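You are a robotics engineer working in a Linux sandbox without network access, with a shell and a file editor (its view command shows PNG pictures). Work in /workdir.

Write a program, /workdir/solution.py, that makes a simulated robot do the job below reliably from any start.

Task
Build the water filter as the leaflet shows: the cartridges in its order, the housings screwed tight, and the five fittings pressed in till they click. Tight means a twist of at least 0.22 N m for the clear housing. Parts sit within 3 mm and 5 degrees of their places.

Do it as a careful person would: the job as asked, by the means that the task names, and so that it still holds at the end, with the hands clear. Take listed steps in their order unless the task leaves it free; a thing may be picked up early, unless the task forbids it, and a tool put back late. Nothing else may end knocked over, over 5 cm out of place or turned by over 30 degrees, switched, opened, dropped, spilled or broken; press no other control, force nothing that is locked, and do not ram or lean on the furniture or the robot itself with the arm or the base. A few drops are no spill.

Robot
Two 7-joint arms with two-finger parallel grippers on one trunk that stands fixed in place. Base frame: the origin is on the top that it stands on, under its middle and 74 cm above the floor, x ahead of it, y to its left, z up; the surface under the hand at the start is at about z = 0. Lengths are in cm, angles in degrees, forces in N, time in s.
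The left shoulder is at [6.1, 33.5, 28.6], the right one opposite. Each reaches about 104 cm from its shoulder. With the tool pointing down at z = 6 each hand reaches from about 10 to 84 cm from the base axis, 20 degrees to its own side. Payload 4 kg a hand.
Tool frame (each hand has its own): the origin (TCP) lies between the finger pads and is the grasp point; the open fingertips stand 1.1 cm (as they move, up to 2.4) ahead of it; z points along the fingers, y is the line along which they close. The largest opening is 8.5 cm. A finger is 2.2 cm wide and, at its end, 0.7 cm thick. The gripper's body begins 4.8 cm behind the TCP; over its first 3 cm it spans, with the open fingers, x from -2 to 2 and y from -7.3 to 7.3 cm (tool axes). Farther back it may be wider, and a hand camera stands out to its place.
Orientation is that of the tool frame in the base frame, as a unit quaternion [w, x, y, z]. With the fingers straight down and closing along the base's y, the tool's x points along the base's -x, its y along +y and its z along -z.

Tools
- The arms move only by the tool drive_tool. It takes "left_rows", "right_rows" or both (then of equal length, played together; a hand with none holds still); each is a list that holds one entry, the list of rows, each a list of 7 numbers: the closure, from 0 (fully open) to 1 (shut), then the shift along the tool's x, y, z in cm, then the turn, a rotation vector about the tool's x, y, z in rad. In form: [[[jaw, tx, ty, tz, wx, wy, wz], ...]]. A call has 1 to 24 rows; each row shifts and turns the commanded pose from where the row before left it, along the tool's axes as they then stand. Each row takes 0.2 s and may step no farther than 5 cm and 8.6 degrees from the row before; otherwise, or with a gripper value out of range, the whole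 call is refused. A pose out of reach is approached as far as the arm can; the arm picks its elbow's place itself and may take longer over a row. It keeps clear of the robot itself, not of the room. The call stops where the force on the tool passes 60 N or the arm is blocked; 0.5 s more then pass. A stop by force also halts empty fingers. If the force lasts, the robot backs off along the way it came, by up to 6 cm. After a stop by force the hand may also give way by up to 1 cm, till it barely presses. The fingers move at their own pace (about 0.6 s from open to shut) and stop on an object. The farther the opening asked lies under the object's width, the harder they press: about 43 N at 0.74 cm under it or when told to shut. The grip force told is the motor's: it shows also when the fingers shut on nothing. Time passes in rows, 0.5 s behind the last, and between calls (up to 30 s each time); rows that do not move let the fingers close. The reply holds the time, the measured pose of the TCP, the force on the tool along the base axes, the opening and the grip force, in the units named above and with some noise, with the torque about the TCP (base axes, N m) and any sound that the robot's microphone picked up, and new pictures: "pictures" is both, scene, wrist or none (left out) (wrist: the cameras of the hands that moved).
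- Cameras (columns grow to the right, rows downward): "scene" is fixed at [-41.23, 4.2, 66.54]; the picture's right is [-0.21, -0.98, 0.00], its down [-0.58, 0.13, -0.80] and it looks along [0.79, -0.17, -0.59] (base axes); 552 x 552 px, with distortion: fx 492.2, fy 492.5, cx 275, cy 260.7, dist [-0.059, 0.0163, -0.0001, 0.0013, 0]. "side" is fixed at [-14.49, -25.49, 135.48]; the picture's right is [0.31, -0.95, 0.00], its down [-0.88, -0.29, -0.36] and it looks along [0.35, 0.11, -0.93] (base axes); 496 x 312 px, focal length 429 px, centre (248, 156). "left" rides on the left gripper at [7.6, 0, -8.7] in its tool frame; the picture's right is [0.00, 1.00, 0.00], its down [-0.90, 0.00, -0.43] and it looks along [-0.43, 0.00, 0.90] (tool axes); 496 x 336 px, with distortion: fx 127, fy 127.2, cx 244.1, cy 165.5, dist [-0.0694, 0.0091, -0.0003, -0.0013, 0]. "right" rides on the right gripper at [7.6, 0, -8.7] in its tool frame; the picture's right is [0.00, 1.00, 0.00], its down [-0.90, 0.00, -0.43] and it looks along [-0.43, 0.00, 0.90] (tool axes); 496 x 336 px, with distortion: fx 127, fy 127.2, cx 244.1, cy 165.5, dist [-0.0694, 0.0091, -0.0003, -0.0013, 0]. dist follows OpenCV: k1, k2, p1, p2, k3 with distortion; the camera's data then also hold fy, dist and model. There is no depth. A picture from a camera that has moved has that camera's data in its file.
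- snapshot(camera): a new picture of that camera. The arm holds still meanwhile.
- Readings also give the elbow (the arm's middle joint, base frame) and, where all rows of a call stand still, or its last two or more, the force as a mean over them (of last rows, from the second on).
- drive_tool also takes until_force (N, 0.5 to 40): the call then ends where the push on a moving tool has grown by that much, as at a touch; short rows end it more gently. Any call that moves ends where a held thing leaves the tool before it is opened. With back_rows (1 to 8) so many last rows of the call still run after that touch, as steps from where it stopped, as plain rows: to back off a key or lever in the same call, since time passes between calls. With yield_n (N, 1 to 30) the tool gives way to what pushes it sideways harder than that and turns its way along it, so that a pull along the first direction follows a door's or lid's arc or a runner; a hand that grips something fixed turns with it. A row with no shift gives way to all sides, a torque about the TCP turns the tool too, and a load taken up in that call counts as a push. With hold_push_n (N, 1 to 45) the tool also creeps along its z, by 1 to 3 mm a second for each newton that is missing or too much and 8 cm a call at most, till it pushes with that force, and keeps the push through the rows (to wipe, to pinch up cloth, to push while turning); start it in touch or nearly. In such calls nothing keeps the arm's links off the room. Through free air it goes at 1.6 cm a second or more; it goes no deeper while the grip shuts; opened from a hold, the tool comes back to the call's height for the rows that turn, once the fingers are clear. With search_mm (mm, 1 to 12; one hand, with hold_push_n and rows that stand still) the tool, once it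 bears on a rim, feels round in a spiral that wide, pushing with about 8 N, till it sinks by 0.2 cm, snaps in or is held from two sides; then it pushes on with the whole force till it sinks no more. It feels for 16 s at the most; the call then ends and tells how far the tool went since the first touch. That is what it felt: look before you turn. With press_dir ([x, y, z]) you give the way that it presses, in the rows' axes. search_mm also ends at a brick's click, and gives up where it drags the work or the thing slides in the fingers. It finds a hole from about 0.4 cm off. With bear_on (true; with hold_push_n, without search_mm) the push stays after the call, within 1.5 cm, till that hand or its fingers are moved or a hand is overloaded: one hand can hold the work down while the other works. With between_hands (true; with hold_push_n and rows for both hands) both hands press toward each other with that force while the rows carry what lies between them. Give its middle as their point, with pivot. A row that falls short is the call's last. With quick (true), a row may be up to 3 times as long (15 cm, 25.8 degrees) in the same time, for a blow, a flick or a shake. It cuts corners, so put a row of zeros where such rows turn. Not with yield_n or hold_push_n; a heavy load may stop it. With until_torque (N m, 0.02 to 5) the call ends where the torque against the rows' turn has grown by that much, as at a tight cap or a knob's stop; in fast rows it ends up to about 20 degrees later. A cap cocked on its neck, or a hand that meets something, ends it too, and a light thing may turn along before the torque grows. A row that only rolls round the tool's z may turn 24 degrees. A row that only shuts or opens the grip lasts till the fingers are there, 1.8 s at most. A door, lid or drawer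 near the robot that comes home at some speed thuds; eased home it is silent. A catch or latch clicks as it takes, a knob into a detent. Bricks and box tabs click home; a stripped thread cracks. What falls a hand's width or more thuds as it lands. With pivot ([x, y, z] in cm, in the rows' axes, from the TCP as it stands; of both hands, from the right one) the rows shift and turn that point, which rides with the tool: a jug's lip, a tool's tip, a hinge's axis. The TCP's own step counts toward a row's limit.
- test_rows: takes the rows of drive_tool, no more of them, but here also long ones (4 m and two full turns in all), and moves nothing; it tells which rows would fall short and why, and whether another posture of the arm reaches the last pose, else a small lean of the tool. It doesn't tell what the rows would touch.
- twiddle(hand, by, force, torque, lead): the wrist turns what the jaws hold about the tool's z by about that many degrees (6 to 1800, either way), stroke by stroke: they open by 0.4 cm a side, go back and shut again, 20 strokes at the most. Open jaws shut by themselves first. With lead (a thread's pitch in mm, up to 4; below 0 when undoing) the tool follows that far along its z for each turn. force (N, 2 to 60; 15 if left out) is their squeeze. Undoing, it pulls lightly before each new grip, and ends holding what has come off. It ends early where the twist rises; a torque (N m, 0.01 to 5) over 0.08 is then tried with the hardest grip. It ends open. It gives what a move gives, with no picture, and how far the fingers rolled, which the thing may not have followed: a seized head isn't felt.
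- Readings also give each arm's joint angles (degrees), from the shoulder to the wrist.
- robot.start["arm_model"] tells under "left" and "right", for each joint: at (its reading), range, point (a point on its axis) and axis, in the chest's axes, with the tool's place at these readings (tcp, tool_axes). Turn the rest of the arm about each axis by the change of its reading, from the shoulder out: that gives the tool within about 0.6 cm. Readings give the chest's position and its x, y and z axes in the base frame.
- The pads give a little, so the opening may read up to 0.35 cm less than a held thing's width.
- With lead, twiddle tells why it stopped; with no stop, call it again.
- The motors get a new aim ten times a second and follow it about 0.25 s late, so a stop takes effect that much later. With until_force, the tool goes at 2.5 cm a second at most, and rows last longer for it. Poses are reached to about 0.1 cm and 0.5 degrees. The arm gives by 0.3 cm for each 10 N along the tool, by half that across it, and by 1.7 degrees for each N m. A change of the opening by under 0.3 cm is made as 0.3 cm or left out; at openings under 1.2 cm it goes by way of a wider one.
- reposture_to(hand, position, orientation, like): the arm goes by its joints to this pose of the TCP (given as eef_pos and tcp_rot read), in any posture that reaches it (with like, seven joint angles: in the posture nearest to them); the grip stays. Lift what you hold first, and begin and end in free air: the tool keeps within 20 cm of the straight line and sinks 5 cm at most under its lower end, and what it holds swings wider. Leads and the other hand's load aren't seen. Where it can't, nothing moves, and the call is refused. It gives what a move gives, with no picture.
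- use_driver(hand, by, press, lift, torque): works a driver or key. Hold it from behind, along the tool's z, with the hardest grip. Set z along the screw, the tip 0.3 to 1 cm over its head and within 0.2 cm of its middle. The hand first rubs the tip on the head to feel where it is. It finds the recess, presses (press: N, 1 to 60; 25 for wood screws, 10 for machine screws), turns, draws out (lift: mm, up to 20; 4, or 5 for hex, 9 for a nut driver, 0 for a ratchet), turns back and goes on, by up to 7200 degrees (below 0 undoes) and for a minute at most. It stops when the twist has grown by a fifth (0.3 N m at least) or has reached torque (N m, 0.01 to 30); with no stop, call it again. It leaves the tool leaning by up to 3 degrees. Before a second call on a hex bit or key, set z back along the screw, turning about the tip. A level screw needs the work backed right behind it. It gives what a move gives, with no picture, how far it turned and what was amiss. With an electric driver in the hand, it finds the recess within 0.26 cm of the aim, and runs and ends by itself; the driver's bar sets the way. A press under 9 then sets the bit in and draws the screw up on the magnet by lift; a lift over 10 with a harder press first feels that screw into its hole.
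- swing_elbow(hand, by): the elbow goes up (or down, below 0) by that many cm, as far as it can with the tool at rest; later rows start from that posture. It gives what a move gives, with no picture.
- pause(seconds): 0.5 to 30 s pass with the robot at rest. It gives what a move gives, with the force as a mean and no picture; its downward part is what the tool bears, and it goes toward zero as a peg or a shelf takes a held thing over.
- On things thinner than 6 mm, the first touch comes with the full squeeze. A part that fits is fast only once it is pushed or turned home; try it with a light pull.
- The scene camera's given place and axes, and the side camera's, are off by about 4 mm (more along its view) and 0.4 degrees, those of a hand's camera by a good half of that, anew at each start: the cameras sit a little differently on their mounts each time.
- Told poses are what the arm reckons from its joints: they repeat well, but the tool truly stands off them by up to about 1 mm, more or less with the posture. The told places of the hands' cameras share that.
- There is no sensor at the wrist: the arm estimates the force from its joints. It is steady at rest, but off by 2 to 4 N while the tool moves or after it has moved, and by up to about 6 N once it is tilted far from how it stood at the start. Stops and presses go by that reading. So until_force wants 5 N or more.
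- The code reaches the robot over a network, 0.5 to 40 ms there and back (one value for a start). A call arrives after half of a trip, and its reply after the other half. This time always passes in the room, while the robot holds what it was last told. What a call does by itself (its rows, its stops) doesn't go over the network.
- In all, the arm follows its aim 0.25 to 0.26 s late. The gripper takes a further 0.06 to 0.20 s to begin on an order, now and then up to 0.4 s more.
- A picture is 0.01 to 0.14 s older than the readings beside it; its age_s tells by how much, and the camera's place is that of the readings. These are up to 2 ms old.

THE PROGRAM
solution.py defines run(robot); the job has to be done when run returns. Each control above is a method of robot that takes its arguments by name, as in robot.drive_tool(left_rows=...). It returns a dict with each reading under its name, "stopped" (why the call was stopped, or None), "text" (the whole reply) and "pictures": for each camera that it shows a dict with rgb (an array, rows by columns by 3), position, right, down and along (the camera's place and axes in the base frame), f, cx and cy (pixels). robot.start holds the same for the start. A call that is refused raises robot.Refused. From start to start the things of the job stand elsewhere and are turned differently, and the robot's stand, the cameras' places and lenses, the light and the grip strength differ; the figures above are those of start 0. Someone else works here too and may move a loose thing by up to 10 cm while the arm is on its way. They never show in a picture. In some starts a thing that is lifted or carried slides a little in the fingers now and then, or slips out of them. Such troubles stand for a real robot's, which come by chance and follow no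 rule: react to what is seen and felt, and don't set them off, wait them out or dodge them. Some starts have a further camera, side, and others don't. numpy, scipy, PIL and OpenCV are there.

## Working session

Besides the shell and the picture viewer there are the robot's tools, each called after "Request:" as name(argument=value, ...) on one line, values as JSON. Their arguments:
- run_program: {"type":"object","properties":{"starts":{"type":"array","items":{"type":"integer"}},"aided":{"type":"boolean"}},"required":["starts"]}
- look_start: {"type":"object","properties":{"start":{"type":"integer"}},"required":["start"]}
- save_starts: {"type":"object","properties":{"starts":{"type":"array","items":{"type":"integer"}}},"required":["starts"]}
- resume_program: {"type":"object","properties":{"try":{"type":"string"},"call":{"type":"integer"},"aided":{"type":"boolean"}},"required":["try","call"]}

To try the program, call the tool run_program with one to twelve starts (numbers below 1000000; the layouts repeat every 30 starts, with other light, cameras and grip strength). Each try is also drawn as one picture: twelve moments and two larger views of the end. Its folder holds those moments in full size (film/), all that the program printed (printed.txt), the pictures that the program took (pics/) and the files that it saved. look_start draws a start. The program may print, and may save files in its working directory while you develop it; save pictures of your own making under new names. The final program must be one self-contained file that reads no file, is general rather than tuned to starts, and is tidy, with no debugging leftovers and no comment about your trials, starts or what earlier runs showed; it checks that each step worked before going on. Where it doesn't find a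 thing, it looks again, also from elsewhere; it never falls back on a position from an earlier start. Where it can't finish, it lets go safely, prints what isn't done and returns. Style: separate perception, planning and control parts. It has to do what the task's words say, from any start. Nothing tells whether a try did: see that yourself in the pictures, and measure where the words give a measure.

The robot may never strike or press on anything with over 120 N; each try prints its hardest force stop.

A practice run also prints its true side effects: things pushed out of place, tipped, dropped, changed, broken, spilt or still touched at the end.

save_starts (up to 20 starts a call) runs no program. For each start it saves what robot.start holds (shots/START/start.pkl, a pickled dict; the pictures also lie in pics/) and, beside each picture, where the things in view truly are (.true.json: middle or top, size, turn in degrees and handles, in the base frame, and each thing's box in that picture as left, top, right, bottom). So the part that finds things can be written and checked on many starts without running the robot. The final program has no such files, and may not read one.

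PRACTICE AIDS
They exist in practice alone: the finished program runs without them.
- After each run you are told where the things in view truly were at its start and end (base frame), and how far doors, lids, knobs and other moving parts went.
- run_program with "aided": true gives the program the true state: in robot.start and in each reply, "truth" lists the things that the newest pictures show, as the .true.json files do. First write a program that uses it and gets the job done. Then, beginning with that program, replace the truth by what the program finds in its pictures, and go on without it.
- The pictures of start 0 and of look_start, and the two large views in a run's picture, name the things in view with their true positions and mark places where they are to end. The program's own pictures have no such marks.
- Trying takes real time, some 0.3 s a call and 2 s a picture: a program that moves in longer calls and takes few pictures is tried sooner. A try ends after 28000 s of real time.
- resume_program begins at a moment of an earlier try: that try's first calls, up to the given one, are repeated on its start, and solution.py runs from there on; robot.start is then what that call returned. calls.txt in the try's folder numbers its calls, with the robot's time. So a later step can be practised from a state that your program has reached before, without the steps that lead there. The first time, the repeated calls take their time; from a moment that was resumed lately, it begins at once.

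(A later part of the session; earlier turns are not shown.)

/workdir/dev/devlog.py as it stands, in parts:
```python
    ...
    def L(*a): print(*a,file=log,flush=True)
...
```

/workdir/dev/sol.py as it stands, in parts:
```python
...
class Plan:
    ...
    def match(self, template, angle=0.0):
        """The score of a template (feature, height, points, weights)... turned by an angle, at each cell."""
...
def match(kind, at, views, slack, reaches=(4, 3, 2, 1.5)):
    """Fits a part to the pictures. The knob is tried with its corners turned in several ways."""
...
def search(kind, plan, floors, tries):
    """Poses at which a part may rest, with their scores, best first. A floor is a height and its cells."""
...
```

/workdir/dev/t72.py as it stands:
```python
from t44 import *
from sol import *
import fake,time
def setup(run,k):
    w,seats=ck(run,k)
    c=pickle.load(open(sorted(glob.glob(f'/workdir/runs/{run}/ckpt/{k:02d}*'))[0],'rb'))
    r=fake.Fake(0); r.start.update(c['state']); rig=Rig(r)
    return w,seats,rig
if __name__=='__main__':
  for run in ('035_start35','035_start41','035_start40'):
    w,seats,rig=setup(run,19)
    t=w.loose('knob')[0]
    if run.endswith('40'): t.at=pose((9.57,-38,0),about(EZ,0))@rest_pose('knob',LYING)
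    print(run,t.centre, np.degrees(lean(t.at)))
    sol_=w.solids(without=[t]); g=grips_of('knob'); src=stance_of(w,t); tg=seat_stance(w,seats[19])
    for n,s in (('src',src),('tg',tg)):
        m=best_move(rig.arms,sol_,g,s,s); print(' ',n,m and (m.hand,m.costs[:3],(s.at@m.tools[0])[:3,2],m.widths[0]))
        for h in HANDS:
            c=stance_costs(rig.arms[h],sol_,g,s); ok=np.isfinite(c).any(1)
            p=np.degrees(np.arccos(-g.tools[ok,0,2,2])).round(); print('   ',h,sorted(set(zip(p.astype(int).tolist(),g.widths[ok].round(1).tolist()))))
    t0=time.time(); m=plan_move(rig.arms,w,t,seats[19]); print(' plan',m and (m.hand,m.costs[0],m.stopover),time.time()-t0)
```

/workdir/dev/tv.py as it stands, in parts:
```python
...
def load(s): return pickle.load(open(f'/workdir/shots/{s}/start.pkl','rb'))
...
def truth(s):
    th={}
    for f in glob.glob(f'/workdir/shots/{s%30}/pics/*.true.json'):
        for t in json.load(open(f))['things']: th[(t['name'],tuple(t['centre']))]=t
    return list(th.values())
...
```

```bash
cd /workdir/dev; cat t74.py; python3 t74.py 036_start59:159 036_start59:160 036_start59:163 036_start59:164 036_start59:170 036_start59:171
```

```text
from t72 import *
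import cv2
ims=[]
for a in sys.argv[1:]:
    run,i=a.split(':')
    raw=pickle.load(open(f'/workdir/runs/{run}/views/{int(i):03d}.pkl','rb')); ims.append(label(raw['picture']['rgb'].copy(),a))
sheet('a',ims,3)
```

View /workdir/v/a.png

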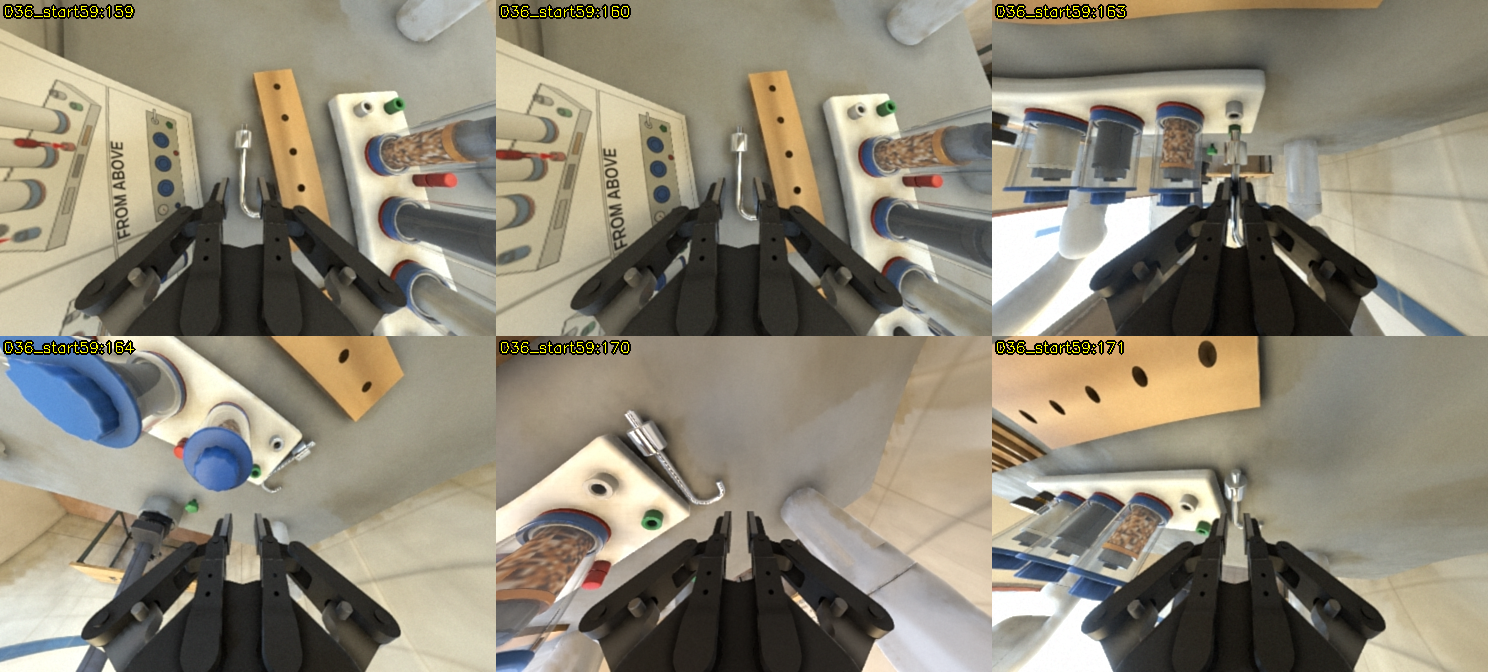

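```bash
cd /workdir/dev; cat > t84.py <<'E'
import re,glob,sys
kinds=sys.argv[1].split(',')
for r in sorted(glob.glob('/workdir/runs/03[56]_*')):
    seat=None; cur=[]
    out=[]
    for l in open(r+'/log.txt'):
        if l.startswith('SEAT'):
            seat=l.split()[3]
        if seat not in kinds: continue
        l=re.sub(r' +',' ',l.strip()).replace('[ ','[').replace(' ]',']')
        if l.startswith('take'): m=re.match(r'take \w+ (\w+) cost (\S+) pitch (\S+) width (\S+) open \S+ via (\S+)',l); out.append(f'\n   {seat} {m[1][0]} p{m[3]} w{m[4][:4]} {"via" if m[5]!="None" else ""}')
        elif l.startswith('grasp') and out: out.append('g'+l.split()[2])
        elif l.startswith('in hand'):
            m=re.match(r'in hand (\S+) free (\S+) change \[(.*)\] pitch (\S+)',l)
            out.append(f'({m[1]})' if m[1]==m[2] else f'({m[1]}>{m[2]} {m[3]} {m[4]})')
        elif l.startswith('entered'): out.append('E'+l.split()[1][0]+re.search(r'\[.*?\]',l)[0])
        elif l.startswith('PRINT') and 'built' not in l: out.append('!'+l[6:60].split(': ')[-1])
    print(r[-2:],' '.join(out).lstrip('\n ')[:420])
E
python3 t84.py tap
```

```text
30 tap r p45 w2.2  g2.44 (0.20) (0.08>0.19 -0.04 0. -0.29 1.8) ET[0.04 -0. 3.91] ET[0.06 -0.02 3.84] ET[0.05 -0.17 3.84] !it has slid off its seat (0.08) 
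   tap r p45 w2.2  g2.44 (0.20) (0.16) EF[0.04 0.02 3.42] g0.89
31 tap r p105 w0.7 via !the fingers met something 
   tap r p135 w0.7 via g0.88 (0.40) 
   tap r p45 w0.7  g0.88 (0.34) (0.15) EF[-0. -0.01 3.45] g0.88 g0.88 g0.88
32 tap l p45 w2.2  g2.48 (0.10>0.32 0.03 -0. 0.53 4.6) (0.20) ET[0.06 -0.01 4.06] ET[-0.18 -0.01 4.04] !it has slid off its seat (0.20) 
   tap l p45 w2.2  g2.44 (0.17) (0.21) EF[-0.06 -0.05 3.39] g0.89
33 tap r p60 w0.7  g0.92 (0.31) (0.05>0.15 -0.01 -0. -0.03 1.4) EF[0.01 -0.06 3.35] g0.88
34 tap r p90 w0.7 via g0.89 (0.47) 
   tap l p60 w0.7  g0.89 (0.15>0.28 -0. 0. -0.06 0.6) (0.05>0.17 0.02 -0. 0.05 -1.1) EF[0.03 0.02 3.49] g0.89 g0.89
35 tap r p60 w0.7  g0.88 (0.30) (0.29) ET[-0.03 0.05 3.92] EF[0.34 0.14 3.15] g0.88
36 tap r p90 w0.7 via g0.88 (0.47) 
   tap r p45 w2.2  g2.48 (0.26) (0.15) ET[-0. -0.01 4.] EF[0.18 0.14 2.95] g0.88
37 tap l p45 w2.2  g2.48 (0.26) (0.21) ET[0.13 0.03 4.07] EF[0.06 0.07 3.19] g0.89
38 tap r p45 w2.2  g2.44 (0.28) (0.15) EF[-0. -0.06 3.5] g0.88
39 tap l p60 w0.7  g0.88 (0.16>0.28 -0.02 -0. 0.14 -0.2) (0.10) ET[0.05 0.03 3.97] EF[0.08 -0.11 2.87] g0.88
40 tap r p60 w0.7  g0.87 !stopped !the part's place stays unsure 
   tap r p45 w0.7  g0.87 (0.32) (0.22) ET[0.07 -0.04 4.04] EF[-0.47 -0.13 2.99] g0.87
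41 tap l p90 w0.7 via g0.88 (0.22) 
   tap l p45 w0.7  g0.88 (0.28) (0.07>0.24 -0.03 0. 0.16 -1.7) EF[0.05 0.03 3.37] g0.88
42 tap r p45 w2.2  g2.48 (0.34) (0.21) EF[0.14 -0.07 3.44] g0.88
48 tap l p60 w2.2  g2.50 (0.18) (0.10) ET[-0.03 0.06 3.92] EF[-0.14 -0.65 2.83] g0.90 g0.90
50 tap r p45 w2.2  g2.50 (0.17>0.30 0.11 -0. 0.1 0.7) (0.15) EF[-0.01 -0.02 3.46] g0.90
51 
52 tap r p45 w2.2  g2.49 (0.19) (0.20) ET[0. 0.07 3.97] EF[-0.01 0.21 3.05] g0.87 g0.87
53 tap r p60 w2.2  g2.44 (0.15>0.30 -0.07 0. 0.14 -1.0) (0.15) EF[0.02 0.01 3.42] g0.88
54 tap r p60 w0.7  g0.88 (0.25) (0.22) ET[-0.01 0.01 4.26] EF[-0.49 0.03 3.17] g0.88
55 !the part's place stays unsure 
   tap l p45 w0.7  g0.88 (0.27) (0.25) EF[0. -0.05 3.38] g0.88
56 tap l p90 w2.2 via g2.16 !the part slipped as it was lifted 
   tap l p90 w2.2 via g2.47 (0.22) 
   tap l p60 w0.7  g0.00 !the grip missed 
   tap l p60 w0.7  g0.88 (0.27) (0.19>0.33 -0.03 0. 0.07 -4.4) ET[0.01 -0.05 3.76] EF[0.09 -0.08 3.59] !the tap isn't on its seat 
   tap l p0 w0.7  g0.88 (0.17>0.32 -0.04 -0. 0.1 -5.2) (0.33) EF[0.12 0.01 3.47] g0.88
57 !there is no place to put i (0.43) !the hand has no room there !there is no place to put i (0.39) !the hand has no room there !there is no place to put i (0.37) !the hand has no room there !there is no place to put i (0.43) !the hand has no room there !there is no place to put i (0.43) !the hand has no room there !there is no place to put i (0.44) !the hand has no room there !there is no place to put i (0.43) !the ha
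58 tap r p45 w2.2  g2.48 (0.23) (0.23) !its seat can't be made out (0.12>0.23 -0.01 0. 0.05 -0.2) 
   tap r p60 w2.2  g2.44 (0.27) (0.17) EF[-0.07 -0.04 3.38] g0.88
59 tap r p60 w0.7  g0.88 (0.16>0.33 -0.08 0. -0.41 -4.0) (0.25) ET[0.04 -0.04 4.16] ET[0.12 -0.15 4.] EF[0.4 -0.29 2.97] !the tap isn't on its seat 
   tap r p120 w0.7 via !the fingers met something 
   tap l p120 w0.7 via !the fingers met something 
   tap l p90 w2.2 via !the fingers met something 
   tap r p90 w2.2 via !the fingers met something 
   tap l p120 w0.7 via !the fingers met something 
   tap l p90 w0.7 via
```

```bash
cd /workdir/dev; cat > t85.py <<'E'
import re,glob,collections,numpy as np
d=collections.defaultdict(list)
for r in sorted(glob.glob('/workdir/runs/03[56]_*')):
    k=None
    for l in open(r+'/log.txt'):
        l=l.strip()
        if l.startswith('take'): k=l.split()[1]
        elif l.startswith('grasp') and k:
            p=l.split(); d[k,p[4]].append(float(p[2])); k=None
for k in sorted(d): v=np.array(d[k]); print(k,len(v),np.percentile(v,[10,50,90]).round(2))
E
python3 t85.py; python3 - <<'E'
import json,glob
for f in sorted(glob.glob('/workdir/shots/*/pics/*scene.true.json'))[:3]:
    d=json.load(open(f)); L=d if isinstance(d,list) else d.get('things',d)
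    for t in (L if isinstance(L,list) else L.values()):
        if 'tap' in str(t.get('name','')): print(t)
E
cat t44.py | head -40; sed -n 1,95p src/b_models.py
```

```text
('black', '3.84') 25 [3.76 3.84 3.85]
('collar', '3.04') 77 [3.04 3.12 3.13]
('connector', '1.40') 19 [1.47 1.48 1.51]
('connector', '2.16') 15 [2.15 2.16 2.17]
('connector', '4.75') 1 [4.81 4.81 4.81]
('gauge', '3.60') 24 [3.53 3.56 3.59]
('housing', '3.40') 81 [3.28 3.32 3.33]
('housing', '5.66') 67 [5.64 5.68 5.72]
('knob', '1.60') 1 [1.76 1.76 1.76]
('knob', '3.10') 22 [2.96 3.   3.04]
('orange', '3.84') 25 [3.78 3.84 3.85]
('plug', '0.96') 10 [0.96 1.   1.01]
('plug', '1.84') 39 [1.82 1.85 1.89]
('seal', '0.65') 72 [0.64 0.67 0.68]
('tap', '0.70') 18 [0.87 0.88 0.89]
('tap', '2.20') 16 [2.44 2.48 2.5 ]
('tube', '1.36') 69 [1.33 1.36 1.41]
('white', '3.84') 22 [3.77 3.84 3.85]
from tv import *
import devlog,sys
def ck(run,k):
    c=pickle.load(open(sorted(glob.glob(f'/workdir/runs/{run}/ckpt/{k:02d}_*'))[0],'rb')); return devlog.unpack(vars(sol),c)
if __name__=='__main__':
    # run ckpt kind views...
    run=sys.argv[1]; w,seats=ck(run,int(sys.argv[2])); t=[t for t in w.things if t.kind==sys.argv[3]][0]
    print(np.degrees(w.spin_of(t)))
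    sheet('a',[label(crop(runview(run,int(i)),t.shape,t.at,330,1.4),i) for i in sys.argv[4:]],4)
# ======================================================================================
# Models of the things
# ======================================================================================

# Looks: hue (colour minus its mean, over its brightness) and the range of brightness, the bench being 1.
LOOKS = {
    "none": ((0, 0, 0), 0.45, 1.3),
    "red": ((0.9, -0.45, -0.45), 0.3, 2.5),
    "green": ((-0.25, 0.45, -0.2), 0.3, 2.5),
    "blue": ((-0.45, -0.08, 0.53), 0.3, 2.5),
    "sky": ((-0.4, 0.02, 0.38), 0.3, 2.5),
    "orange": ((0.55, 0.02, -0.57), 0.3, 2.5),
    "wood": ((0.38, 0.0, -0.38), 0.3, 2.5),
    "white": ((0, 0, 0), 1.35, 3.0),
    "pale": ((0, 0, 0), 0.6, 3.0),
    "grey": ((0, 0, 0), 0.95, 1.7),
    "dim": ((0, 0, 0), 0.3, 0.95),
    "soot": ((0, 0, 0), 0.3, 0.85),
    "black": ((0, 0, 0), 0.0, 0.55),
    "chrome": ((0, 0, 0), 0.0, 3.0),
    "steel": ((0, 0, 0), 0.9, 3.0),
}
LOOK = {name: i for i, name in enumerate(LOOKS)}
HUE = np.array([look[0] for look in LOOKS.values()], float)
BRIGHTNESS = np.array([look[1:] for look in LOOKS.values()])


@dataclass
class Drum:
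    """A cylinder from a to b, perhaps bored, with the looks of its side, its ends and its bore."""
    a: np.ndarray
    b: np.ndarray
    radius: float
    side: str
    ends: str = None
    bore: float = 0.0
    inside: str = None


def drum(z0, z1, radius, *looks, at=(0, 0), **more):
    return Drum(np.r_[at, z0], np.r_[at, z1], radius, *looks, **more)


def pipe(points, radius, look):
    points = np.asarray(points, float)
    slack = 0.04 * unit(points[1:] - points[:-1])
    return [Drum(a - s, b + s, radius, look) for a, b, s in zip(points[:-1], points[1:], slack)]


def placed(drums, at):
    return [replace(d, a=apply(at, d.a), b=apply(at, d.b)) for d in drums]


class Shape:
    """A body made of drums. It tells what a ray sees and where its edges lie."""

    def __init__(self, drums):
        self.drums = drums
        self.a = np.array([d.a for d in drums], float)
        span = np.array([d.b for d in drums]) - self.a
        self.length, self.axis = norm(span), unit(span)
        self.radius = np.array([d.radius for d in drums])
        self.bore = np.array([d.bore for d in drums])
        self.looks = np.array([[LOOK[n or d.side] for n in (d.side, d.inside, d.ends, d.ends)] for d in drums])
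        across = unit(np.cross(self.axis, np.where(np.abs(self.axis[:, 1:2]) < 0.9, EY, EZ)))
        self.frames = np.stack([across, np.cross(self.axis, across), self.axis], -1)
        self.hull = np.concatenate([self._rim(i, z, self.radius[i], 16)[0]
                                    for i in range(len(drums)) for z in (0, self.length[i])])
        self.middle = (self.hull.min(0) + self.hull.max(0)) / 2

    def _rim(self, i, z, radius, count):
        angle = (np.arange(count) + 0.5) * 2 * np.pi / count
        axes = self.frames[i].T
        return self.a[i] + (radius * direction(angle) + z * EZ) @ axes, direction(angle + np.pi / 2) @ axes

    def balls(self):
        """Balls along the drums' axes that roughly fill the shape: rows of x, y, z and radius."""
        counts = np.maximum(np.round(self.length / self.radius), 1).astype(int)
        return np.array([[*(d.a + (k + 0.5) / n * (d.b - d.a)), d.radius]
                         for d, n in zip(self.drums, counts) for k in range(n)])

    def body(self):
        """Points on the drums' rims and balls within the longer drums, in the same form."""
        within = [[*(a + z * axis), radius] for a, axis, length, radius in
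                  zip(self.a, self.axis, self.length, self.radius) for z in np.arange(radius, length - radius, 1.5)]
        return np.array([[*point, 0.0] for point in self.hull[::2]] + within)

    def girth(self, z):
        """The radius round the shape's own z axis at these heights."""
        central = (norm(self.a[:, :2]) < 0.01) & (self.axis[:, 2] > 0.99)
        along = z[..., None] - self.a[:, 2]
        return (self.radius * (central & (along > 0) & (along < self.length))).max(-1)

    def cast(self, eye, rays):
        """The look and the distance of the first surface that each ray meets."""
```

```bash
cd /workdir/dev; cat tv.py; cat t72.py; sed -n 1,330p src/d_perception.py | grep -n "^def \|^class " ; python3 - <<'E'
import json,glob
fs=sorted(glob.glob('/workdir/shots/*/*/*scene.true.json'))+sorted(glob.glob('/workdir/shots/*/*scene.true.json'))
n=0
for f in fs:
    s=open(f).read(); d=json.loads(s)
    L=d if isinstance(d,list) else next(v for v in d.values() if isinstance(v,list))
    for t in L:
        if 'tap' in json.dumps(t)[:60] and n<3: print(t); n+=1
E
```

```text
import pickle,numpy as np,cv2,time,json,glob
import sol
from sol import *
np.set_printoptions(precision=2,suppress=True,linewidth=200)
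def load(s): return pickle.load(open(f'/workdir/shots/{s}/start.pkl','rb'))
D0=load(0)
ARMS={h:Arm(D0['arm_model'][h],np.array(D0['chest position'])) for h in HANDS}
BENCH0=np.c_[box_points((0,-50),(56,50),2.),np.zeros(28*50)]
def toolpose(d,h):
    q=d[h+'_tcp_rot']; return pose(d[h+'_eef_pos'],Rotation.from_quat([*q[1:],q[0]]).as_matrix())
def blockers(d,cam):
    out=[MAST_FOOT,MAST_POLE]
    for h in HANDS:
        q=np.radians(d[h+'_joint angles']); w=min(8.5,d[h+'_gripper_width'])
        hb=hand_balls(w) if h!=cam else np.concatenate([finger_balls(w),PALM])
        out+=[ARMS[h].column,ARMS[h].link_balls(q),moved(toolpose(d,h),hb)]
    return np.concatenate(out)
def startviews(s):
    d=load(s); return {c:View(p,blockers(d,c),BENCH0,c) for c,p in d['pictures'].items()}
def capview(n,cam):
    d=pickle.load(open(f'/workdir/cap/{n}.pkl','rb')); return View(d,blockers(d,cam),BENCH0,cam)
def show(v,k=1,gain=120):
    return np.ascontiguousarray(cv2.resize(np.clip(v.colour*gain,0,255).astype(np.uint8),None,fx=k,fy=k,interpolation=cv2.INTER_CUBIC))
def masked(v,k=1):
    im=show(v,k); m=cv2.resize((v.depth<900).astype(np.uint8),None,fx=3*k,fy=3*k,interpolation=cv2.INTER_NEAREST)[:im.shape[0],:im.shape[1]]>0
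    im[m]=im[m]*0.6+np.array([0,90,0]); return im
def draw(im,v,shape,at,k=1,col=(255,255,0),o=(0,0)):
    p=apply(at,shape.edges(apply(inverse(at),v.eye),0.25)[0])
    for q in (v.project(p[v.sees(p)])-o+.5)*k-.5: cv2.circle(im,(int(round(q[0])),int(round(q[1]))),0 if k<4 else 1,col,-1)
    return im
def crop(v,shape,at,size=400,pad=1.3,extra=()):
    px=v.project(apply(at,shape.hull)); c=(px.max(0)+px.min(0))/2; r=min(np.ptp(px,axis=0).max()/2*pad+3,200); k=size/(2*r); o=c-r
    im=cv2.warpAffine(np.clip(v.colour*120,0,255).astype(np.uint8),np.array([[k,0,(-o[0]+.5)*k-.5],[0,k,(-o[1]+.5)*k-.5]]),(size,size),flags=cv2.INTER_CUBIC)
    for a,col in extra: draw(im,v,shape,a,k,col,o)
    return draw(im,v,shape,at,k,o=o)
def save(n,im): cv2.imwrite(f'/workdir/v/{n}.png',im[:,:,::-1])
def sheet(n,ims,cols):
    H=max(i.shape[0] for i in ims); W=max(i.shape[1] for i in ims)
    ims=[np.pad(i,((0,H-i.shape[0]),(0,W-i.shape[1]),(0,0))) for i in ims]
    ims=ims+[ims[0]*0]*(-len(ims)%cols)
    save(n,np.vstack([np.hstack(ims[i:i+cols]) for i in range(0,len(ims),cols)]))
def label(im,t,y=16): cv2.putText(im,t,(3,y),0,.5,(0,0,0),3); cv2.putText(im,t,(3,y),0,.5,(255,255,0),1); return im
def truth(s):
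    th={}
    for f in glob.glob(f'/workdir/shots/{s%30}/pics/*.true.json'):
        for t in json.load(open(f))['things']: th[(t['name'],tuple(t['centre']))]=t
    return list(th.values())
def mounted(n,cam,mount):
    v=capview(n,cam); v.frame=v.told@mount; return v
def around(v,c,r,size=460):
    px=v.project(np.array(c,float)); rr=r*v.scale(np.array(c,float)); k=size/(2*rr); o=px-rr
    return cv2.warpAffine(np.clip(v.colour*120,0,255).astype(np.uint8),np.array([[k,0,(-o[0]+.5)*k-.5],[0,k,(-o[1]+.5)*k-.5]]),(size,size),flags=cv2.INTER_CUBIC)
def runview(run,i,mounts=None):
    d=pickle.load(open(f'/workdir/runs/{run}/views/{i:03d}.pkl','rb'))
    v=View(d['picture'],blockers(d['state'],d['camera']),d['bench'].astype(float),d['camera']); v.state=d['state']; v.n=i; v.call=d['call']
    v.frame=v.told@(d['mount'] if mounts is None else mounts.get(d['camera'],np.eye(4))); return v
def runviews(run): return [runview(run,i) for i in range(len(glob.glob(f'/workdir/runs/{run}/views/*.pkl')))]
def ortho(views,at,z=0,low=(-62,-38),high=(62,48),cell=.2):
    xs,ys=np.meshgrid(np.arange(low[0],high[0],cell),np.arange(high[1],low[1],-cell)); P=apply(at,np.stack([xs,ys,xs*0+z],-1).reshape(-1,3))
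    tot=0;W=0
    for v in views:
        px=v.project(P); l=P-v.eye; w=(v.sees(P,px)*(v.scale(P)*l[:,2]/norm(l))**2)**2; tot=tot+sample(v.colour,px)*w[:,None]; W=W+w
    return np.ascontiguousarray(np.clip(tot/(W[:,None]+1e-3)*120,0,255).astype(np.uint8).reshape(xs.shape+(3,)))
def overlay(w,vs,z=1.2,cell=.14,low=(-62,-38),high=(62,36)):
    im=ortho(vs,w.room,z,low,high,cell); back=inverse(w.room)
    def px(p): p=apply(back,p); return np.c_[(p[:,0]-low[0])/cell,(high[1]-p[:,1])/cell].astype(np.int32)
    for n,a in w.racks.items():
        q=px(apply(a,RACKS[n]*np.array([[-.5,-.5,0],[.5,-.5,0],[.5,.5,0],[-.5,.5,0]]))); cv2.polylines(im,[q],True,(0,255,255),1); cv2.putText(im,n,tuple(q[0]),0,.4,(0,255,255))
    cv2.polylines(im,[px(apply(w.leaflet,np.array([[-21,4,0],[-21,0,0],[21,0,0],[21,4,0.]])))],False,(0,255,0),1)
    for t in w.things:
        q=px(apply(t.at,t.shape.hull)); cv2.polylines(im,[cv2.convexHull(q)],True,(255,255,0),1); cv2.putText(im,t.kind[:4],tuple(q.max(0)),0,.4,(255,255,0))
    return im
from t44 import *
from sol import *
import fake,time
def setup(run,k):
    w,seats=ck(run,k)
    c=pickle.load(open(sorted(glob.glob(f'/workdir/runs/{run}/ckpt/{k:02d}*'))[0],'rb'))
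    r=fake.Fake(0); r.start.update(c['state']); rig=Rig(r)
    return w,seats,rig
if __name__=='__main__':
  for run in ('035_start35','035_start41','035_start40'):
    w,seats,rig=setup(run,19)
    t=w.loose('knob')[0]
    if run.endswith('40'): t.at=pose((9.57,-38,0),about(EZ,0))@rest_pose('knob',LYING)
    print(run,t.centre, np.degrees(lean(t.at)))
    sol_=w.solids(without=[t]); g=grips_of('knob'); src=stance_of(w,t); tg=seat_stance(w,seats[19])
    for n,s in (('src',src),('tg',tg)):
        m=best_move(rig.arms,sol_,g,s,s); print(' ',n,m and (m.hand,m.costs[:3],(s.at@m.tools[0])[:3,2],m.widths[0]))
        for h in HANDS:
            c=stance_costs(rig.arms[h],sol_,g,s); ok=np.isfinite(c).any(1)
            p=np.degrees(np.arccos(-g.tools[ok,0,2,2])).round(); print('   ',h,sorted(set(zip(p.astype(int).tolist(),g.widths[ok].round(1).tolist()))))
    t0=time.time(); m=plan_move(rig.arms,w,t,seats[19]); print(' plan',m and (m.hand,m.costs[0],m.stopover),time.time()-t0)
5:def ramp(x, low, high):
9:def sample(image, pixels):
18:class View:
117:def measure_edges(shape, at, view, reach):
148:def motion_rows(points, gradients, frame):
154:def nudge(frame, step):
158:def robust_step(rows, offsets, weights, slack, spent, reach):
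168:def fit(shape, at, views, slack, axes=np.eye(3), pivot=None, reaches=(4, 3, 2, 1.5)):
185:def calibrate(shape, at, views, mounts):
210:class Plan:
275:def patch(feature, z, points, weight):
280:def box_points(low, high, step):
284:def frame_points(low, high, width, step):
289:def find_manifold(views):
311:def part_template(kind, rest, floor):
```

```bash
cd /workdir/dev; sed -n 1,400p src/d_perception.py
```

```text
# ======================================================================================
# Perception
# ======================================================================================

def ramp(x, low, high):
    return np.clip((x - low) / (high - low), 0, 1)


def sample(image, pixels):
    flat = np.clip(pixels, -9, 9999).reshape(1, -1, 2).astype(np.float32)
    if not flat.size:
        return np.zeros(pixels.shape[:-1] + image.shape[2:], np.float32)
    chunks = [cv2.remap(image, flat[:, i:i + 30000], None, cv2.INTER_LINEAR, borderMode=cv2.BORDER_REPLICATE)[0]
              for i in range(0, flat.shape[1], 30000)]
    return np.concatenate(chunks).reshape(pixels.shape[:-1] + image.shape[2:])


class View:
    """A picture with its camera, its colours measured against the bench and the robot masked out."""

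    def __init__(self, picture, blockers, bench, camera=None):
        self.camera = camera
        axes = np.array([picture["right"], picture["down"], picture["along"]]).T
        self.told = self.frame = pose(picture["position"], Rotation.from_matrix(axes).as_matrix())
        self.focal = np.array([picture["f"], picture.get("fy", picture["f"])])
        self.centre = np.array([picture["cx"], picture["cy"]]) - 0.5
        self.dist = np.array(picture.get("dist", np.zeros(5)), float)
        rgb = picture["rgb"].astype(np.float32)
        self.size = np.array(rgb.shape[1::-1])
        self.depth = self._depth_of(blockers)
        grey = sample(rgb, self.project(bench)[self.sees(bench)])
        self.colour = rgb / np.maximum(np.median(grey if len(grey) > 30 else rgb.reshape(-1, 3), 0), 20)
        self.features = {}

    @property
    def eye(self):
        return self.frame[:3, 3]

    def project(self, points):
        local = (points - self.eye) @ self.frame[:3, :3]
        z = np.maximum(local[..., 2], 0.25 * norm(local[..., :2]) + 1e-6)
        x, y = local[..., 0] / z, local[..., 1] / z
        k1, k2, p1, p2, k3 = self.dist
        r2 = x * x + y * y
        held = np.minimum(r2, 1.6 * dot(self.size / self.focal, self.size / self.focal) / 4)
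        gain = 1 + held * (k1 + held * (k2 + held * k3))
        return np.stack([x * gain + 2 * p1 * x * y + p2 * (r2 + 2 * x * x),
                         y * gain + p1 * (r2 + 2 * y * y) + 2 * p2 * x * y], -1) * self.focal + self.centre

    def rays(self, pixels):
        flat = cv2.undistortPointsIter(((pixels - self.centre) / self.focal).reshape(-1, 1, 2), np.eye(3),
                                       self.dist, None, None, (cv2.TERM_CRITERIA_COUNT, 15, 0))[:, 0]
        return unit(np.c_[flat, np.ones(len(flat))]) @ self.frame[:3, :3].T

    def _depth_of(self, blockers):
        width, height = (self.size + 2) // 3
        rows, columns = grid(np.arange(height) * 3.0 + 1, np.arange(width) * 3.0 + 1)
        rays = self.rays(np.c_[columns, rows]).astype(np.float32)
        depth = np.full(len(rays), 999, np.float32)
        for *centre, radius in blockers:
            line = np.array(centre) - self.eye
            if norm(line) > radius + 0.3:
                hit = rays @ unit(line).astype(np.float32) > np.sqrt(1 - (radius / norm(line)) ** 2)
                depth[hit] = np.minimum(depth[hit], norm(line))
        return cv2.erode(depth.reshape(height, width), np.ones((3, 3), np.uint8))

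    def sees(self, points, pixels=None):
        pixels = self.project(points) if pixels is None else pixels
        inside = ((pixels > 2) & (pixels < self.size - 3)).all(-1)
        cell = (np.clip(pixels, 0, self.size - 1) / 3).astype(int)
        return inside & (norm(points - self.eye) < self.depth[cell[..., 1], cell[..., 0]])

    def scale(self, points):
        """Pixels to the cm at these points."""
        return self.focal[0] / np.maximum(norm(points - self.eye), 1)

    def feature(self, name):
        """A map of how much each pixel looks like one thing: 0 to 1, or -1 to 1 for light against dark."""
        if name not in self.features:
            self.features[name] = np.rint(self._feature(name) * 100).astype(np.int8)
        return self.features[name] * np.float32(0.01)

    def _feature(self, name):
        r, g, b = np.moveaxis(self.colour, -1, 0)
        light = (r + g + b) / 3
        soft = light + 0.25
        if name == "red":
            return ramp(np.minimum(r - 2 * g + b, r - b) / soft, 0.12, 0.5)
        if name == "needle":
            return ramp((r - (g + b) / 2) / soft, -0.1, 0.5)
        if name == "green":
            return ramp((g - np.maximum(r, b)) / soft, 0.05, 0.25)
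        if name == "blue":
            return ramp(np.minimum(b - r, 3 * (b - g)) / soft, 0.18, 0.45)
        if name == "warm":
            return ramp((r - b) / soft, 0.25, 0.5) * (1 - self.feature("red"))
        if name == "wood":
            return ramp((r - b) / soft, 0.14, 0.32) * (1 - self.feature("red"))
        plain = 1 - ramp(np.ptp(self.colour, axis=-1) / soft, 0.22, 0.45)
        if name == "white":
            return ramp(light, 1.15, 1.45) * plain
        if name == "black":
            return ramp(light, 0.72, 0.48) * plain
        if name == "light":
            return ramp(light, 0.6, 2.2)
        if name == "plain":
            return plain
        if name == "shine":
            return ramp(cv2.morphologyEx(light, cv2.MORPH_GRADIENT, np.ones((5, 5))), 0.15, 0.45) * plain
        if name == "dial":
            return self.feature("white") - self.feature("black")
        around = cv2.medianBlur(np.clip(light * 100, 0, 255).astype(np.uint8), 25) / np.float32(100)
        contrast = (light - around) / (around + 0.1) * plain
        return np.clip(contrast / np.where(contrast > 0, 0.25, 0.5), -1, 1)


def measure_edges(shape, at, view, reach):
    """For each edge point of the shape: its place, pixels per cm of motion, the offset found and its strength."""
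    spacing = np.clip(2.5 / view.scale(at[:3, 3]), 0.25, 0.9)
    points, normals, behind, ahead = shape.edges(apply(inverse(at), view.eye), spacing)
    points, normals = apply(at, points), normals @ at[:3, :3].T
    seen = view.sees(points)
    points, normals, behind, ahead = points[seen], normals[seen], behind[seen], ahead[seen]
    pixels = view.project(points)
    along = unit(view.project(points + 0.01 * np.cross(normals, unit(points - view.eye))) - pixels)
    across = along[:, ::-1] * [1, -1]
    rate = dot(view.project(points + 0.01 * normals) - pixels, across) / 0.01
    across *= np.sign(rate)[:, None]
    steps = np.arange(-reach - 1.25, reach + 1.3, 0.5)
    line = pixels[:, None] + steps[:, None] * across[:, None]
    profile = sum(sample(view.colour, line + side * along[:, None]) for side in (-0.7, 0, 0.7)) / 3
    change = profile[:, 3:] - profile[:, :-3]
    steps = steps[:-3] + 0.75
    hue = HUE[ahead] - HUE[behind]
    level = BRIGHTNESS[ahead] - BRIGHTNESS[behind]
    sign = np.where((level > 0).all(1), 1, 0) - np.where((level < 0).all(1), 1, 0)
    light = np.where(sign[:, None] == 0, np.abs(change.mean(-1)), sign[:, None] * change.mean(-1))
    response = np.maximum(np.where(norm(hue)[:, None] > 0.2, dot(change, unit(hue)[:, None]), light), 0)
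    left, middle, right = response[:, :-2], response[:, 1:-1], response[:, 2:]
    merit = np.sqrt(middle) * np.exp(-(steps[1:-1] / reach) ** 2) * ((middle >= left) & (middle >= right))
    best = np.arange(len(points)), merit.argmax(1)
    left, middle, right = left[best], middle[best], right[best]
    offset = steps[1:-1][best[1]] + np.clip(0.25 * (right - left) / (2 * middle - left - right + 1e-6), -0.3, 0.3)
    strength = ramp(middle, 0.02, 0.12) * (merit[best] > 0) * np.where((norm(hue) > 0.2) | (sign != 0), 1, 0.6)
    return points, normals * np.abs(rate)[:, None], offset, strength


def motion_rows(points, gradients, frame):
    """How each edge point's offset grows with a shift along and a turn about the frame's axes."""
    axes = frame[:3, :3]
    return np.c_[gradients @ axes, np.cross(points - frame[:3, 3], gradients) @ axes]


def nudge(frame, step):
    return frame @ pose(step[:3], from_rotvec(step[3:])) @ inverse(frame)


def robust_step(rows, offsets, weights, slack, spent, reach):
    """Least squares with outliers weighed down; slack is how far each unknown is expected to go."""
    prior = np.diag(1 / np.square(slack))
    step = np.zeros(rows.shape[1])
    for width in (reach, 0.6 * reach, 0.35 * reach, 0.25 * reach):
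        w = weights / (1 + ((offsets - rows @ step) / width) ** 2) ** 2
        step = np.linalg.solve(rows.T @ (rows * w[:, None]) + prior, rows.T @ (w * offsets) - prior @ spent)
    return step


def fit(shape, at, views, slack, axes=np.eye(3), pivot=None, reaches=(4, 3, 2, 1.5)):
    """Moves a shape until its edges lie on those of the pictures. Gives the pose and the share of edges met."""
    frame = pose(apply(at, shape.hull.mean(0)) if pivot is None else pivot, axes)
    spent, support = np.zeros(6), 0.0
    for reach in reaches:
        points, gradients, offsets, strengths = (
            np.concatenate(x) for x in zip(*(measure_edges(shape, at, view, reach) for view in views)))
        if len(points) < 8:
            return at, 0.0
        rows = motion_rows(points, gradients, frame)
        step = robust_step(rows, offsets, strengths, np.maximum(slack, 1e-4), spent, reach)
        motion = nudge(frame, step)
        at, frame, spent = motion @ at, pose(apply(motion, frame[:3, 3]), axes), spent + step
        support = float(np.mean(strengths * np.exp(-((offsets - rows @ step) / 0.8) ** 2)))
    return at, support


def calibrate(shape, at, views, mounts):
    """Finds the manifold's pose and how each hand camera sits on its mount, from views all round it."""
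    names = list(mounts)
    slack = np.r_[[5, 5, 0.03, 1e-4, 1e-4, 1], np.tile([0.25, 0.25, 0.5] + [0.005] * 3, len(names))]
    spent = np.zeros(len(slack))
    for reach in (4, 3, 2, 1.5, 1.5):
        blocks = []
        for view in views:
            view.frame = view.told @ mounts[view.camera]
            points, gradients, offsets, strengths = measure_edges(shape, at, view, reach)
            rows = np.zeros((len(points), len(slack)))
            first = 6 + 6 * names.index(view.camera)
            rows[:, :6] = motion_rows(points, gradients, at)
            rows[:, first:first + 6] = -motion_rows(points, gradients, view.frame)
            blocks.append((rows, offsets, 0.3 * strengths))
        step = robust_step(*(np.concatenate(x) for x in zip(*blocks)), slack, spent, reach)
        spent += step
        at = nudge(at, step[:6]) @ at
        for name, part in zip(names, step[6:].reshape(-1, 6)):
            mounts[name] = mounts[name] @ nudge(np.eye(4), part)
    for view in views:
        view.frame = view.told @ mounts[view.camera]
    return at


class Plan:
    """The pictures laid flat over a patch of the bench, height by height."""

    def __init__(self, views, low, high, cell):
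        self.views, self.low, self.cell = views, np.array(low, float), cell
        xs, ys = (np.arange(a, b, cell) for a, b in zip(low, high))
        self.points = np.stack(np.meshgrid(xs, ys, [0.0], indexing="ij"), -1)[:, :, 0].astype(np.float32)
        self.maps, self.layers = {}, {}

    def _maps(self, z):
        if z not in self.maps:
            points = self.points + np.float32(z * EZ)
            self.maps[z] = []
            for view in self.views:
                pixels = view.project(points)
                line = points - view.eye
                weight = view.sees(points, pixels) * ramp(unit(line) @ view.frame[:3, 2], 0.3, 0.7)
                weight *= (view.scale(points) * line[..., 2] / norm(line)) ** 2
                self.maps[z].append((cv2.convertMaps(np.clip(pixels, -9, 9999).astype(np.float32), None,
                                                     cv2.CV_16SC2), weight.astype(np.float16)))
        return self.maps[z]

    def coverage(self, z=0.0):
        return sum(weight.astype(np.float32) for _, weight in self._maps(z))

    def layer(self, feature, z):
        if (feature, z) not in self.layers:
            total = sum(cv2.remap(view.feature(feature), *maps, cv2.INTER_LINEAR) * weight
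                        for view, (maps, weight) in zip(self.views, self._maps(z)))
            self.layers[feature, z] = total / (self.coverage(z) + 0.3)
        return self.layers[feature, z]

    def match(self, template, angle=0.0):
        """The score of a template (feature, height, points, weights)... turned by an angle, at each cell."""
        score = np.zeros(self.points.shape[:2], np.float32)
        for feature, z, points, weights in template:
            cells = np.rint(points @ about(EZ, angle)[:2, :2].T / self.cell).astype(int)
            half = np.abs(cells).max()
            kernel = np.zeros((2 * half + 1,) * 2, np.float32)
            np.add.at(kernel, tuple((cells + half).T), weights)
            score += cv2.filter2D(self.layer(feature, z), -1, kernel, borderType=cv2.BORDER_CONSTANT)
        return score

    def best(self, template, angles):
        scores = np.full(self.points.shape[:2], -9, np.float32)
        chosen = np.zeros_like(scores)
        for angle in angles:
            score = self.match(template, angle)
            chosen[score > scores] = angle
            scores = np.maximum(score, scores)
        return scores, chosen

    def within(self, frame, low, high):
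        local = apply(inverse(frame), self.points.reshape(-1, 3))[:, :2]
        return ((local > low[:2]) & (local < high[:2])).all(1).reshape(self.points.shape[:2])

    def peaks(self, scores, count, apart, least):
        scores, found = scores.copy(), []
        while len(found) < count and scores.max() > least:
            cell = np.unravel_index(scores.argmax(), scores.shape)
            found.append(cell)
            scores[norm(self.points - self.points[cell]) < apart] = -9
        return found


def patch(feature, z, points, weight):
    points = np.asarray(points, float).reshape(-1, 2)
    return feature, z, points, np.full(len(points), weight / len(points))


def box_points(low, high, step):
    return np.stack(grid(*(np.arange(a + step / 2, b, step) for a, b in zip(low[:2], high[:2]))), -1)


def frame_points(low, high, width, step):
    points = box_points(low[:2] - width, high[:2] + width, step)
    return points[((points < low[:2]) | (points > high[:2])).any(1)]


def find_manifold(views):
    """The white plate with its coloured ports. Gives its pose and a score of up to about 1."""
    plan = Plan(views, (-15, -75), (85, 75), 0.8)
    spot = box_points((-0.8, -0.8), (0.8, 0.8), 0.8)
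    template = [patch("white", PLATE_TOP, box_points(PLATE_LOW, PLATE_HIGH, 0.8), 0.8),
                patch("white", PLATE_TOP, frame_points(PLATE_LOW, PLATE_HIGH, 3, 0.8), -0.8)]
    template += [patch(PORT_LOOKS[name], 3.0, spot + PORTS[name], 0.2) for name in ("plug", "knob", "connector")]
    scores, angles = plan.best(template, np.arange(0, 360, 3) * DEG)
    cell = np.unravel_index(scores.argmax(), scores.shape)
    at = pose(plan.points[cell], about(EZ, angles[cell]))
    at, _ = fit(MANIFOLD, at, views, [2, 2, 0, 0, 0, 0.05], reaches=(4, 3, 2))
    return at, float(scores[cell])


# For each part: the feature that shows it, and the looks that count for and against that feature.
MARKS = {"tube": "blue", "seal": "red", "white": "white", "black": "black", "orange": "warm", "collar": "relief",
         "housing": "blue", "plug": "red", "gauge": "dial", "connector": "blue", "knob": "green", "tap": "relief"}
LIKENESS = {"red": "red", "green": "green", "blue": "blue", "sky": "blue", "orange": "warm", "white": "white",
            "black": "black", "chrome": "shine", "steel": "shine"}


@lru_cache(None)
def part_template(kind, rest, floor):
    """What a resting part looks like from above: its marks, layer by layer, and the bare ring round it."""
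    shape, at, mark = SHAPES[kind], shifted(rest_pose(kind, rest), floor * EZ), MARKS[kind]
    hull, back = apply(at, shape.hull), inverse(at)
    cells = box_points(hull.min(0) - 2, hull.max(0) + 2, 0.25)
    eye = apply(back, 900 * EZ)
    looks, depth = shape.cast(eye, unit(apply(back, np.c_[cells, np.zeros(len(cells))]) - eye))
    covered, top = looks > 0, 900 - np.minimum(depth, 900)
    sign = np.ones(len(cells))
    sign[(looks == LOOK["black"]) & (mark == "dial")] = -1
    ring = kind == "collar" and rest == UPRIGHT
    if ring:
        hole = norm(cells) < shape.bore[0]
        covered, top[hole], sign[hole] = covered | hole, floor + 1.0, -3
    levels = np.array([0.5, 1.2, 2.0, 3.2, 5.0, 7.0, 9.5])
    shares = (1.0, 0.6, 0.3) if rest == UPRIGHT and kind in ("tube", "black", "orange") else (1.0,)
    template = []
    for share in shares:
        layer = levels[np.abs(top[:, None] * share - 0.2 - levels).argmin(1)]
        template += [(mark, z, cells[covered & (layer == z)], sign[covered & (layer == z)]
                      / np.abs(sign[covered]).sum() / len(shares)) for z in np.unique(layer[covered])]
    if not ring and kind != "gauge":
        apart = cdist(cells, cells[covered]).min(1) * (1.8 if kind == "tap" else 1)
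        z = levels[np.abs(np.median(top[covered]) - 0.2 - levels).argmin()]
        template.append(patch(mark, z, cells[(apart > 0.6) & (apart < 1.5)], -0.9))
    return template


def best_views(views, point, count):
    """The views that show a point best: large, from above and not at the picture's edge."""
    merit = []
    for view in views:
        ray = unit(point - view.eye)
        merit.append(view.scale(point) * view.sees(point + np.array([EX, -EX, EY, -EY, 2 * EZ])).mean() ** 2
                     * abs(ray[2]) * ramp(ray @ view.frame[:3, 2], 0.4, 0.8))
    return [views[i] for i in np.argsort(merit)[::-1][:count] if merit[i] > 0.3 * max(merit)]


def likeness(shape, at, views):
    """The share of the shape's picture that has the colours it should have."""
    values = []
    inner = np.concatenate([shape.a + share * shape.length[:, None] * shape.axis for share in (0.2, 0.5, 0.8)])
    rims = shape.hull.reshape(len(shape.a), 2, 16, 3)
    middles = rims.mean(2, keepdims=True)
    rims = 0.3 * middles + 0.6 * rims + 0.1 * middles[:, ::-1]
    points = apply(at, np.concatenate([inner, rims.reshape(-1, 3)[::2]]))
    for view in views:
        seen = points[view.sees(points)]
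        eye = apply(inverse(at), view.eye)
        looks = shape.cast(eye, unit(apply(inverse(at), seen) - eye))[0]
        for name, look in LOOK.items():
            if look and (looks == look).any():
                values.append(sample(view.feature(LIKENESS.get(name, "plain")), view.project(seen[looks == look])))
    return float(np.concatenate(values).mean()) if values else 0.0


def scored(shape, at, views, *how, **more):
    """Fits a shape to the pictures. Gives its pose and a score from 0 to 1 for its edges and its colours."""
    at, support = fit(shape, at, views, *how, **more)
    return at, support * np.sqrt(likeness(shape, at, views))


def best_of(finds):
    return max(finds, key=lambda find: find[1])


def match(kind, at, views, slack, reaches=(4, 3, 2, 1.5)):
    """Fits a part to the pictures. The knob is tried with its corners turned in several ways."""
    if kind != "knob":
        on_edge = kind == "collar" and abs(at[2, 2]) < 0.6
        return scored(COLLAR_ON_EDGE if on_edge else SHAPES[kind], at, views, slack, reaches=reaches)
    spins = spun(np.arange(4) * 18 * DEG)
    slack = np.maximum(slack, [0, 0, 0.15 * (abs(at[2, 2]) < 0.99), 0, 0, 0.1])
    finds = (scored(KNOB_WITH_CORNERS, at @ spin, views, slack, reaches=reaches) for spin in spins)
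    return best_of((found @ inverse(spin), score) for (found, score), spin in zip(finds, spins))


def settle(kind, at, views):
    """Fits a part that rests on a level top."""
    return match(kind, at, views, [1, 1, 0, 0, 0, 0.3 * (abs(at[2, 2]) < 0.99)])


def leaning(kind, at, views):
    """Fits a part that may lean on something."""
    at, score = match(kind, at, views, [0.7, 0.7, 0.7, 0.3, 0.3, 0.3], (6, 4, 3, 2, 1.5))
    return at, score * (apply(at, SHAPES[kind].hull)[:, 2].min() > -0.4)


def propped(at, views):
    """The best fit for a tap whose body lies about here and whose spout may rest on something, and its score."""
```

```bash
cd /workdir/dev; sed -n 400,500p src/d_perception.py; ls /workdir/shots/0 /workdir/shots/0/pics; python3 -c "
from tv import *
for s in range(0,30,4):
    print([ (t.get('size'),t['centre']) for t in truth(s) if 'tap' in t['name']])"
```

```text
    """The best fit for a tap whose body lies about here and whose spout may rest on something, and its score."""
    shape, body = SHAPES["tap"], apply(at, 2.4 * EZ)
    tilts, rolls = grid(np.array([93, 85, 77]) * DEG, np.arange(16) * np.pi / 8)
    guesses = pose(body, about(EZ, heading(at[:3, 2])) @ about(EY, tilts) @ about(EZ, rolls)) @ pose(-2.4 * EZ)
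    guesses = guesses[apply(guesses, shape.hull)[..., 2].min(1) > body[2] - 1.9]
    finds = (scored(shape, guess, views, [0.5, 0.5, 0.05, 0.1, 0.1, 0.1], pivot=body)
             for guess in sorted(guesses, key=lambda guess: -likeness(shape, guess, views))[:4])
    return best_of((at, 0.375 * score * (1 + max(view.sees(apply(at, SPOUT.hull)).mean() for view in views)))
                   for at, score in finds)


def tumble(kind, at, views, spread=1.0):
    """The best fit near a pose for a part that may be leaning any way. Gives its pose and its score."""
    shape, random, finds = SHAPES[kind], np.random.default_rng(0), []
    for count, size in ((300, spread), (120, 0.4 * spread)):
        guesses = [shifted(turned(at, from_rotvec(size * random.normal(0, 0.5, 3)), apply(at, shape.middle)),
                           size * random.normal((0, 0, 0.5), 1.0)) for _ in range(count)]
        guesses = [shifted(guess, max(0, -apply(guess, shape.hull)[:, 2].min()) * EZ) for guess in guesses]
        for guess in sorted(guesses, key=lambda guess: -likeness(shape, guess, views))[:count // 20] + [at]:
            finds.append(leaning(kind, guess, views))
        at, score = best_of(finds)
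    return at, score


def search(kind, plan, floors, tries):
    """Poses at which a part may rest, with their scores, best first. A floor is a height and its cells."""
    found = []
    size = np.ptp(SHAPES[kind].hull, axis=0).max()
    for floor, allowed, rests in floors:
        for rest in rests if allowed.any() else ():
            angles = np.arange(0, 360, 360 if rest[0] % 180 == 0 else 7.5 if size > 6 else 30) * DEG
            scores, chosen = plan.best(part_template(kind, rest, floor), angles)
            scores[~allowed] = -9
            for i, cell in enumerate(plan.peaks(scores, tries, 2.5, max(0.06, 0.35 * scores.max()))):
                yaws = chosen[cell] + np.arange(8 if size < 5 and len(angles) > 1 and i == 0 else 1) * np.pi / 4
                guesses = pose(plan.points[cell] + floor * EZ, about(EZ, yaws)) @ rest_pose(kind, rest)
                views = best_views(plan.views, apply(guesses[0], SHAPES[kind].middle), 4)
                if views:
                    found.append((*best_of(settle(kind, at, views) for at in guesses), views))
    found.sort(key=lambda find: -find[1])
    if kind == "tap":
        return sorted((propped(at, views) for at, _, views in found[:5]), key=lambda find: -find[1])
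    return [find[:2] for find in found]


def spokes(image, view, at, z, radii, angles):
    """An image's mean along each of some spokes on a part's top."""
    points = np.linspace(*radii, 6)[:, None, None] * direction(angles.ravel()) + z * EZ
    return sample(image, view.project(apply(at, points.reshape(-1, 3)))).reshape(6, *angles.shape).mean(0)


def dial_turn(at, view):
    """How far the gauge shows turned from a pose, by its needle and then by its scale; and how clearly it does."""
    at = fit(DIAL, at, [view], [0.3, 0.3, 0, 0, 0, 0], at[:3, :3], reaches=(4, 3, 2, 1.5))[0]
    needle = spokes(view.feature("needle"), view, at, 3.6, (0.45, 1.15), NEEDLE + AROUND)
    wave = np.maximum(needle - np.percentile(needle, 85), 0) @ np.exp(1j * AROUND)
    ticks = NEEDLE + np.angle(wave) + TICK * (AROUND[::3] / (2 * np.pi) - np.arange(1, 11)[:, None])
    shade = -spokes(view.colour.mean(-1), view, at, 3.6, (1.15, 1.4), ticks).mean(0)
    return np.angle(wave) + np.angle(shade @ np.exp(1j * AROUND[::3])) * TICK / (2 * np.pi), abs(wave)


def corner_turn(at, view):
    """How far the knob shows turned from a pose, by its five corners; and how clearly it does."""
    wave = spokes(view.feature("green"), view, at, 2.5, (1.25, 1.8), np.pi / 2 + AROUND) @ np.exp(5j * AROUND)
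    found, support = fit(KNOB_WITH_CORNERS, at @ spun(np.angle(wave) / 5), [view], [0.3, 0.3, 0, 0, 0, 0.2],
                         reaches=(3, 2, 1.5, 1.5, 1.5))
    return heading((inverse(at) @ found)[:3, 0]), support


def facing(kind, at, views):
    """The part's pose, turned about its axis to the way that the pictures show it to face."""
    if kind not in FACES or kind != "gauge" and lean(at) > 20 * DEG:
        return at
    if kind == "tap":
        finds = [scored(SPOUT, at @ spun(spin), views, [0.02, 0.02, 0.2, 0.05, 0.05, 0.2], pivot=at[:3, 3])
                 for spin in AROUND[::5]]
        return best_of(finds + [(finds[0][0], 1.15 * finds[0][1])])[0]
    wave, face = 0j, apply(at, SHAPES[kind].hull[-16:])
    for view in views:
        frontal = unit(view.eye - face.mean(0)) @ at[:3, 2]
        if frontal > 0.2 and view.sees(face).all():
            turn, clearness = (dial_turn if kind == "gauge" else corner_turn)(at, view)
            wave += frontal ** 6 * view.scale(face[0]) * clearness * np.exp(1j * FACES[kind] * turn)
    return at @ spun(np.angle(wave) / FACES[kind])


def find_racks(plan, allowed, known):
    """The poses of the wooden racks, by name. A known one keeps its pose unless it shows clearly better nearby."""
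    racks = dict(known)
    for name, size in RACKS.items():
        low, high = -size / 2, size / 2
        template = [patch("wood", size[2], box_points(low, high, 0.4), 1),
                    patch("wood", size[2], frame_points(low, high, 1.5, 0.4), -1)]
        if name == "tube" and name not in known:
            template += [patch("blue", z, PEGS.a[:, :2], 0.3) for z in (2.0, 5.0)]
        if name == "seal" and name not in known:
            template.append(patch("red", size[2], box_points(low, high, 0.4), 4))
        scores, angles = plan.best(template, np.arange(0, 180, 2) * DEG)
        free, least = allowed.copy(), 0.42
        for taken in racks.keys() - {name}:
            free &= ~plan.within(racks[taken], -RACKS[taken] / 2 - 1, RACKS[taken] / 2 + 1)
/workdir/shots/0:
pics
start.pkl

/workdir/shots/0/pics:
000_left.json
000_left.png
000_left.true.json
000_right.json
000_right.png
000_right.true.json
000_scene.json
000_scene.png
000_scene.true.json
000_side.json
000_side.png
000_side.true.json
[]
[]
[]
[]
[]
[]
[]
[]
```

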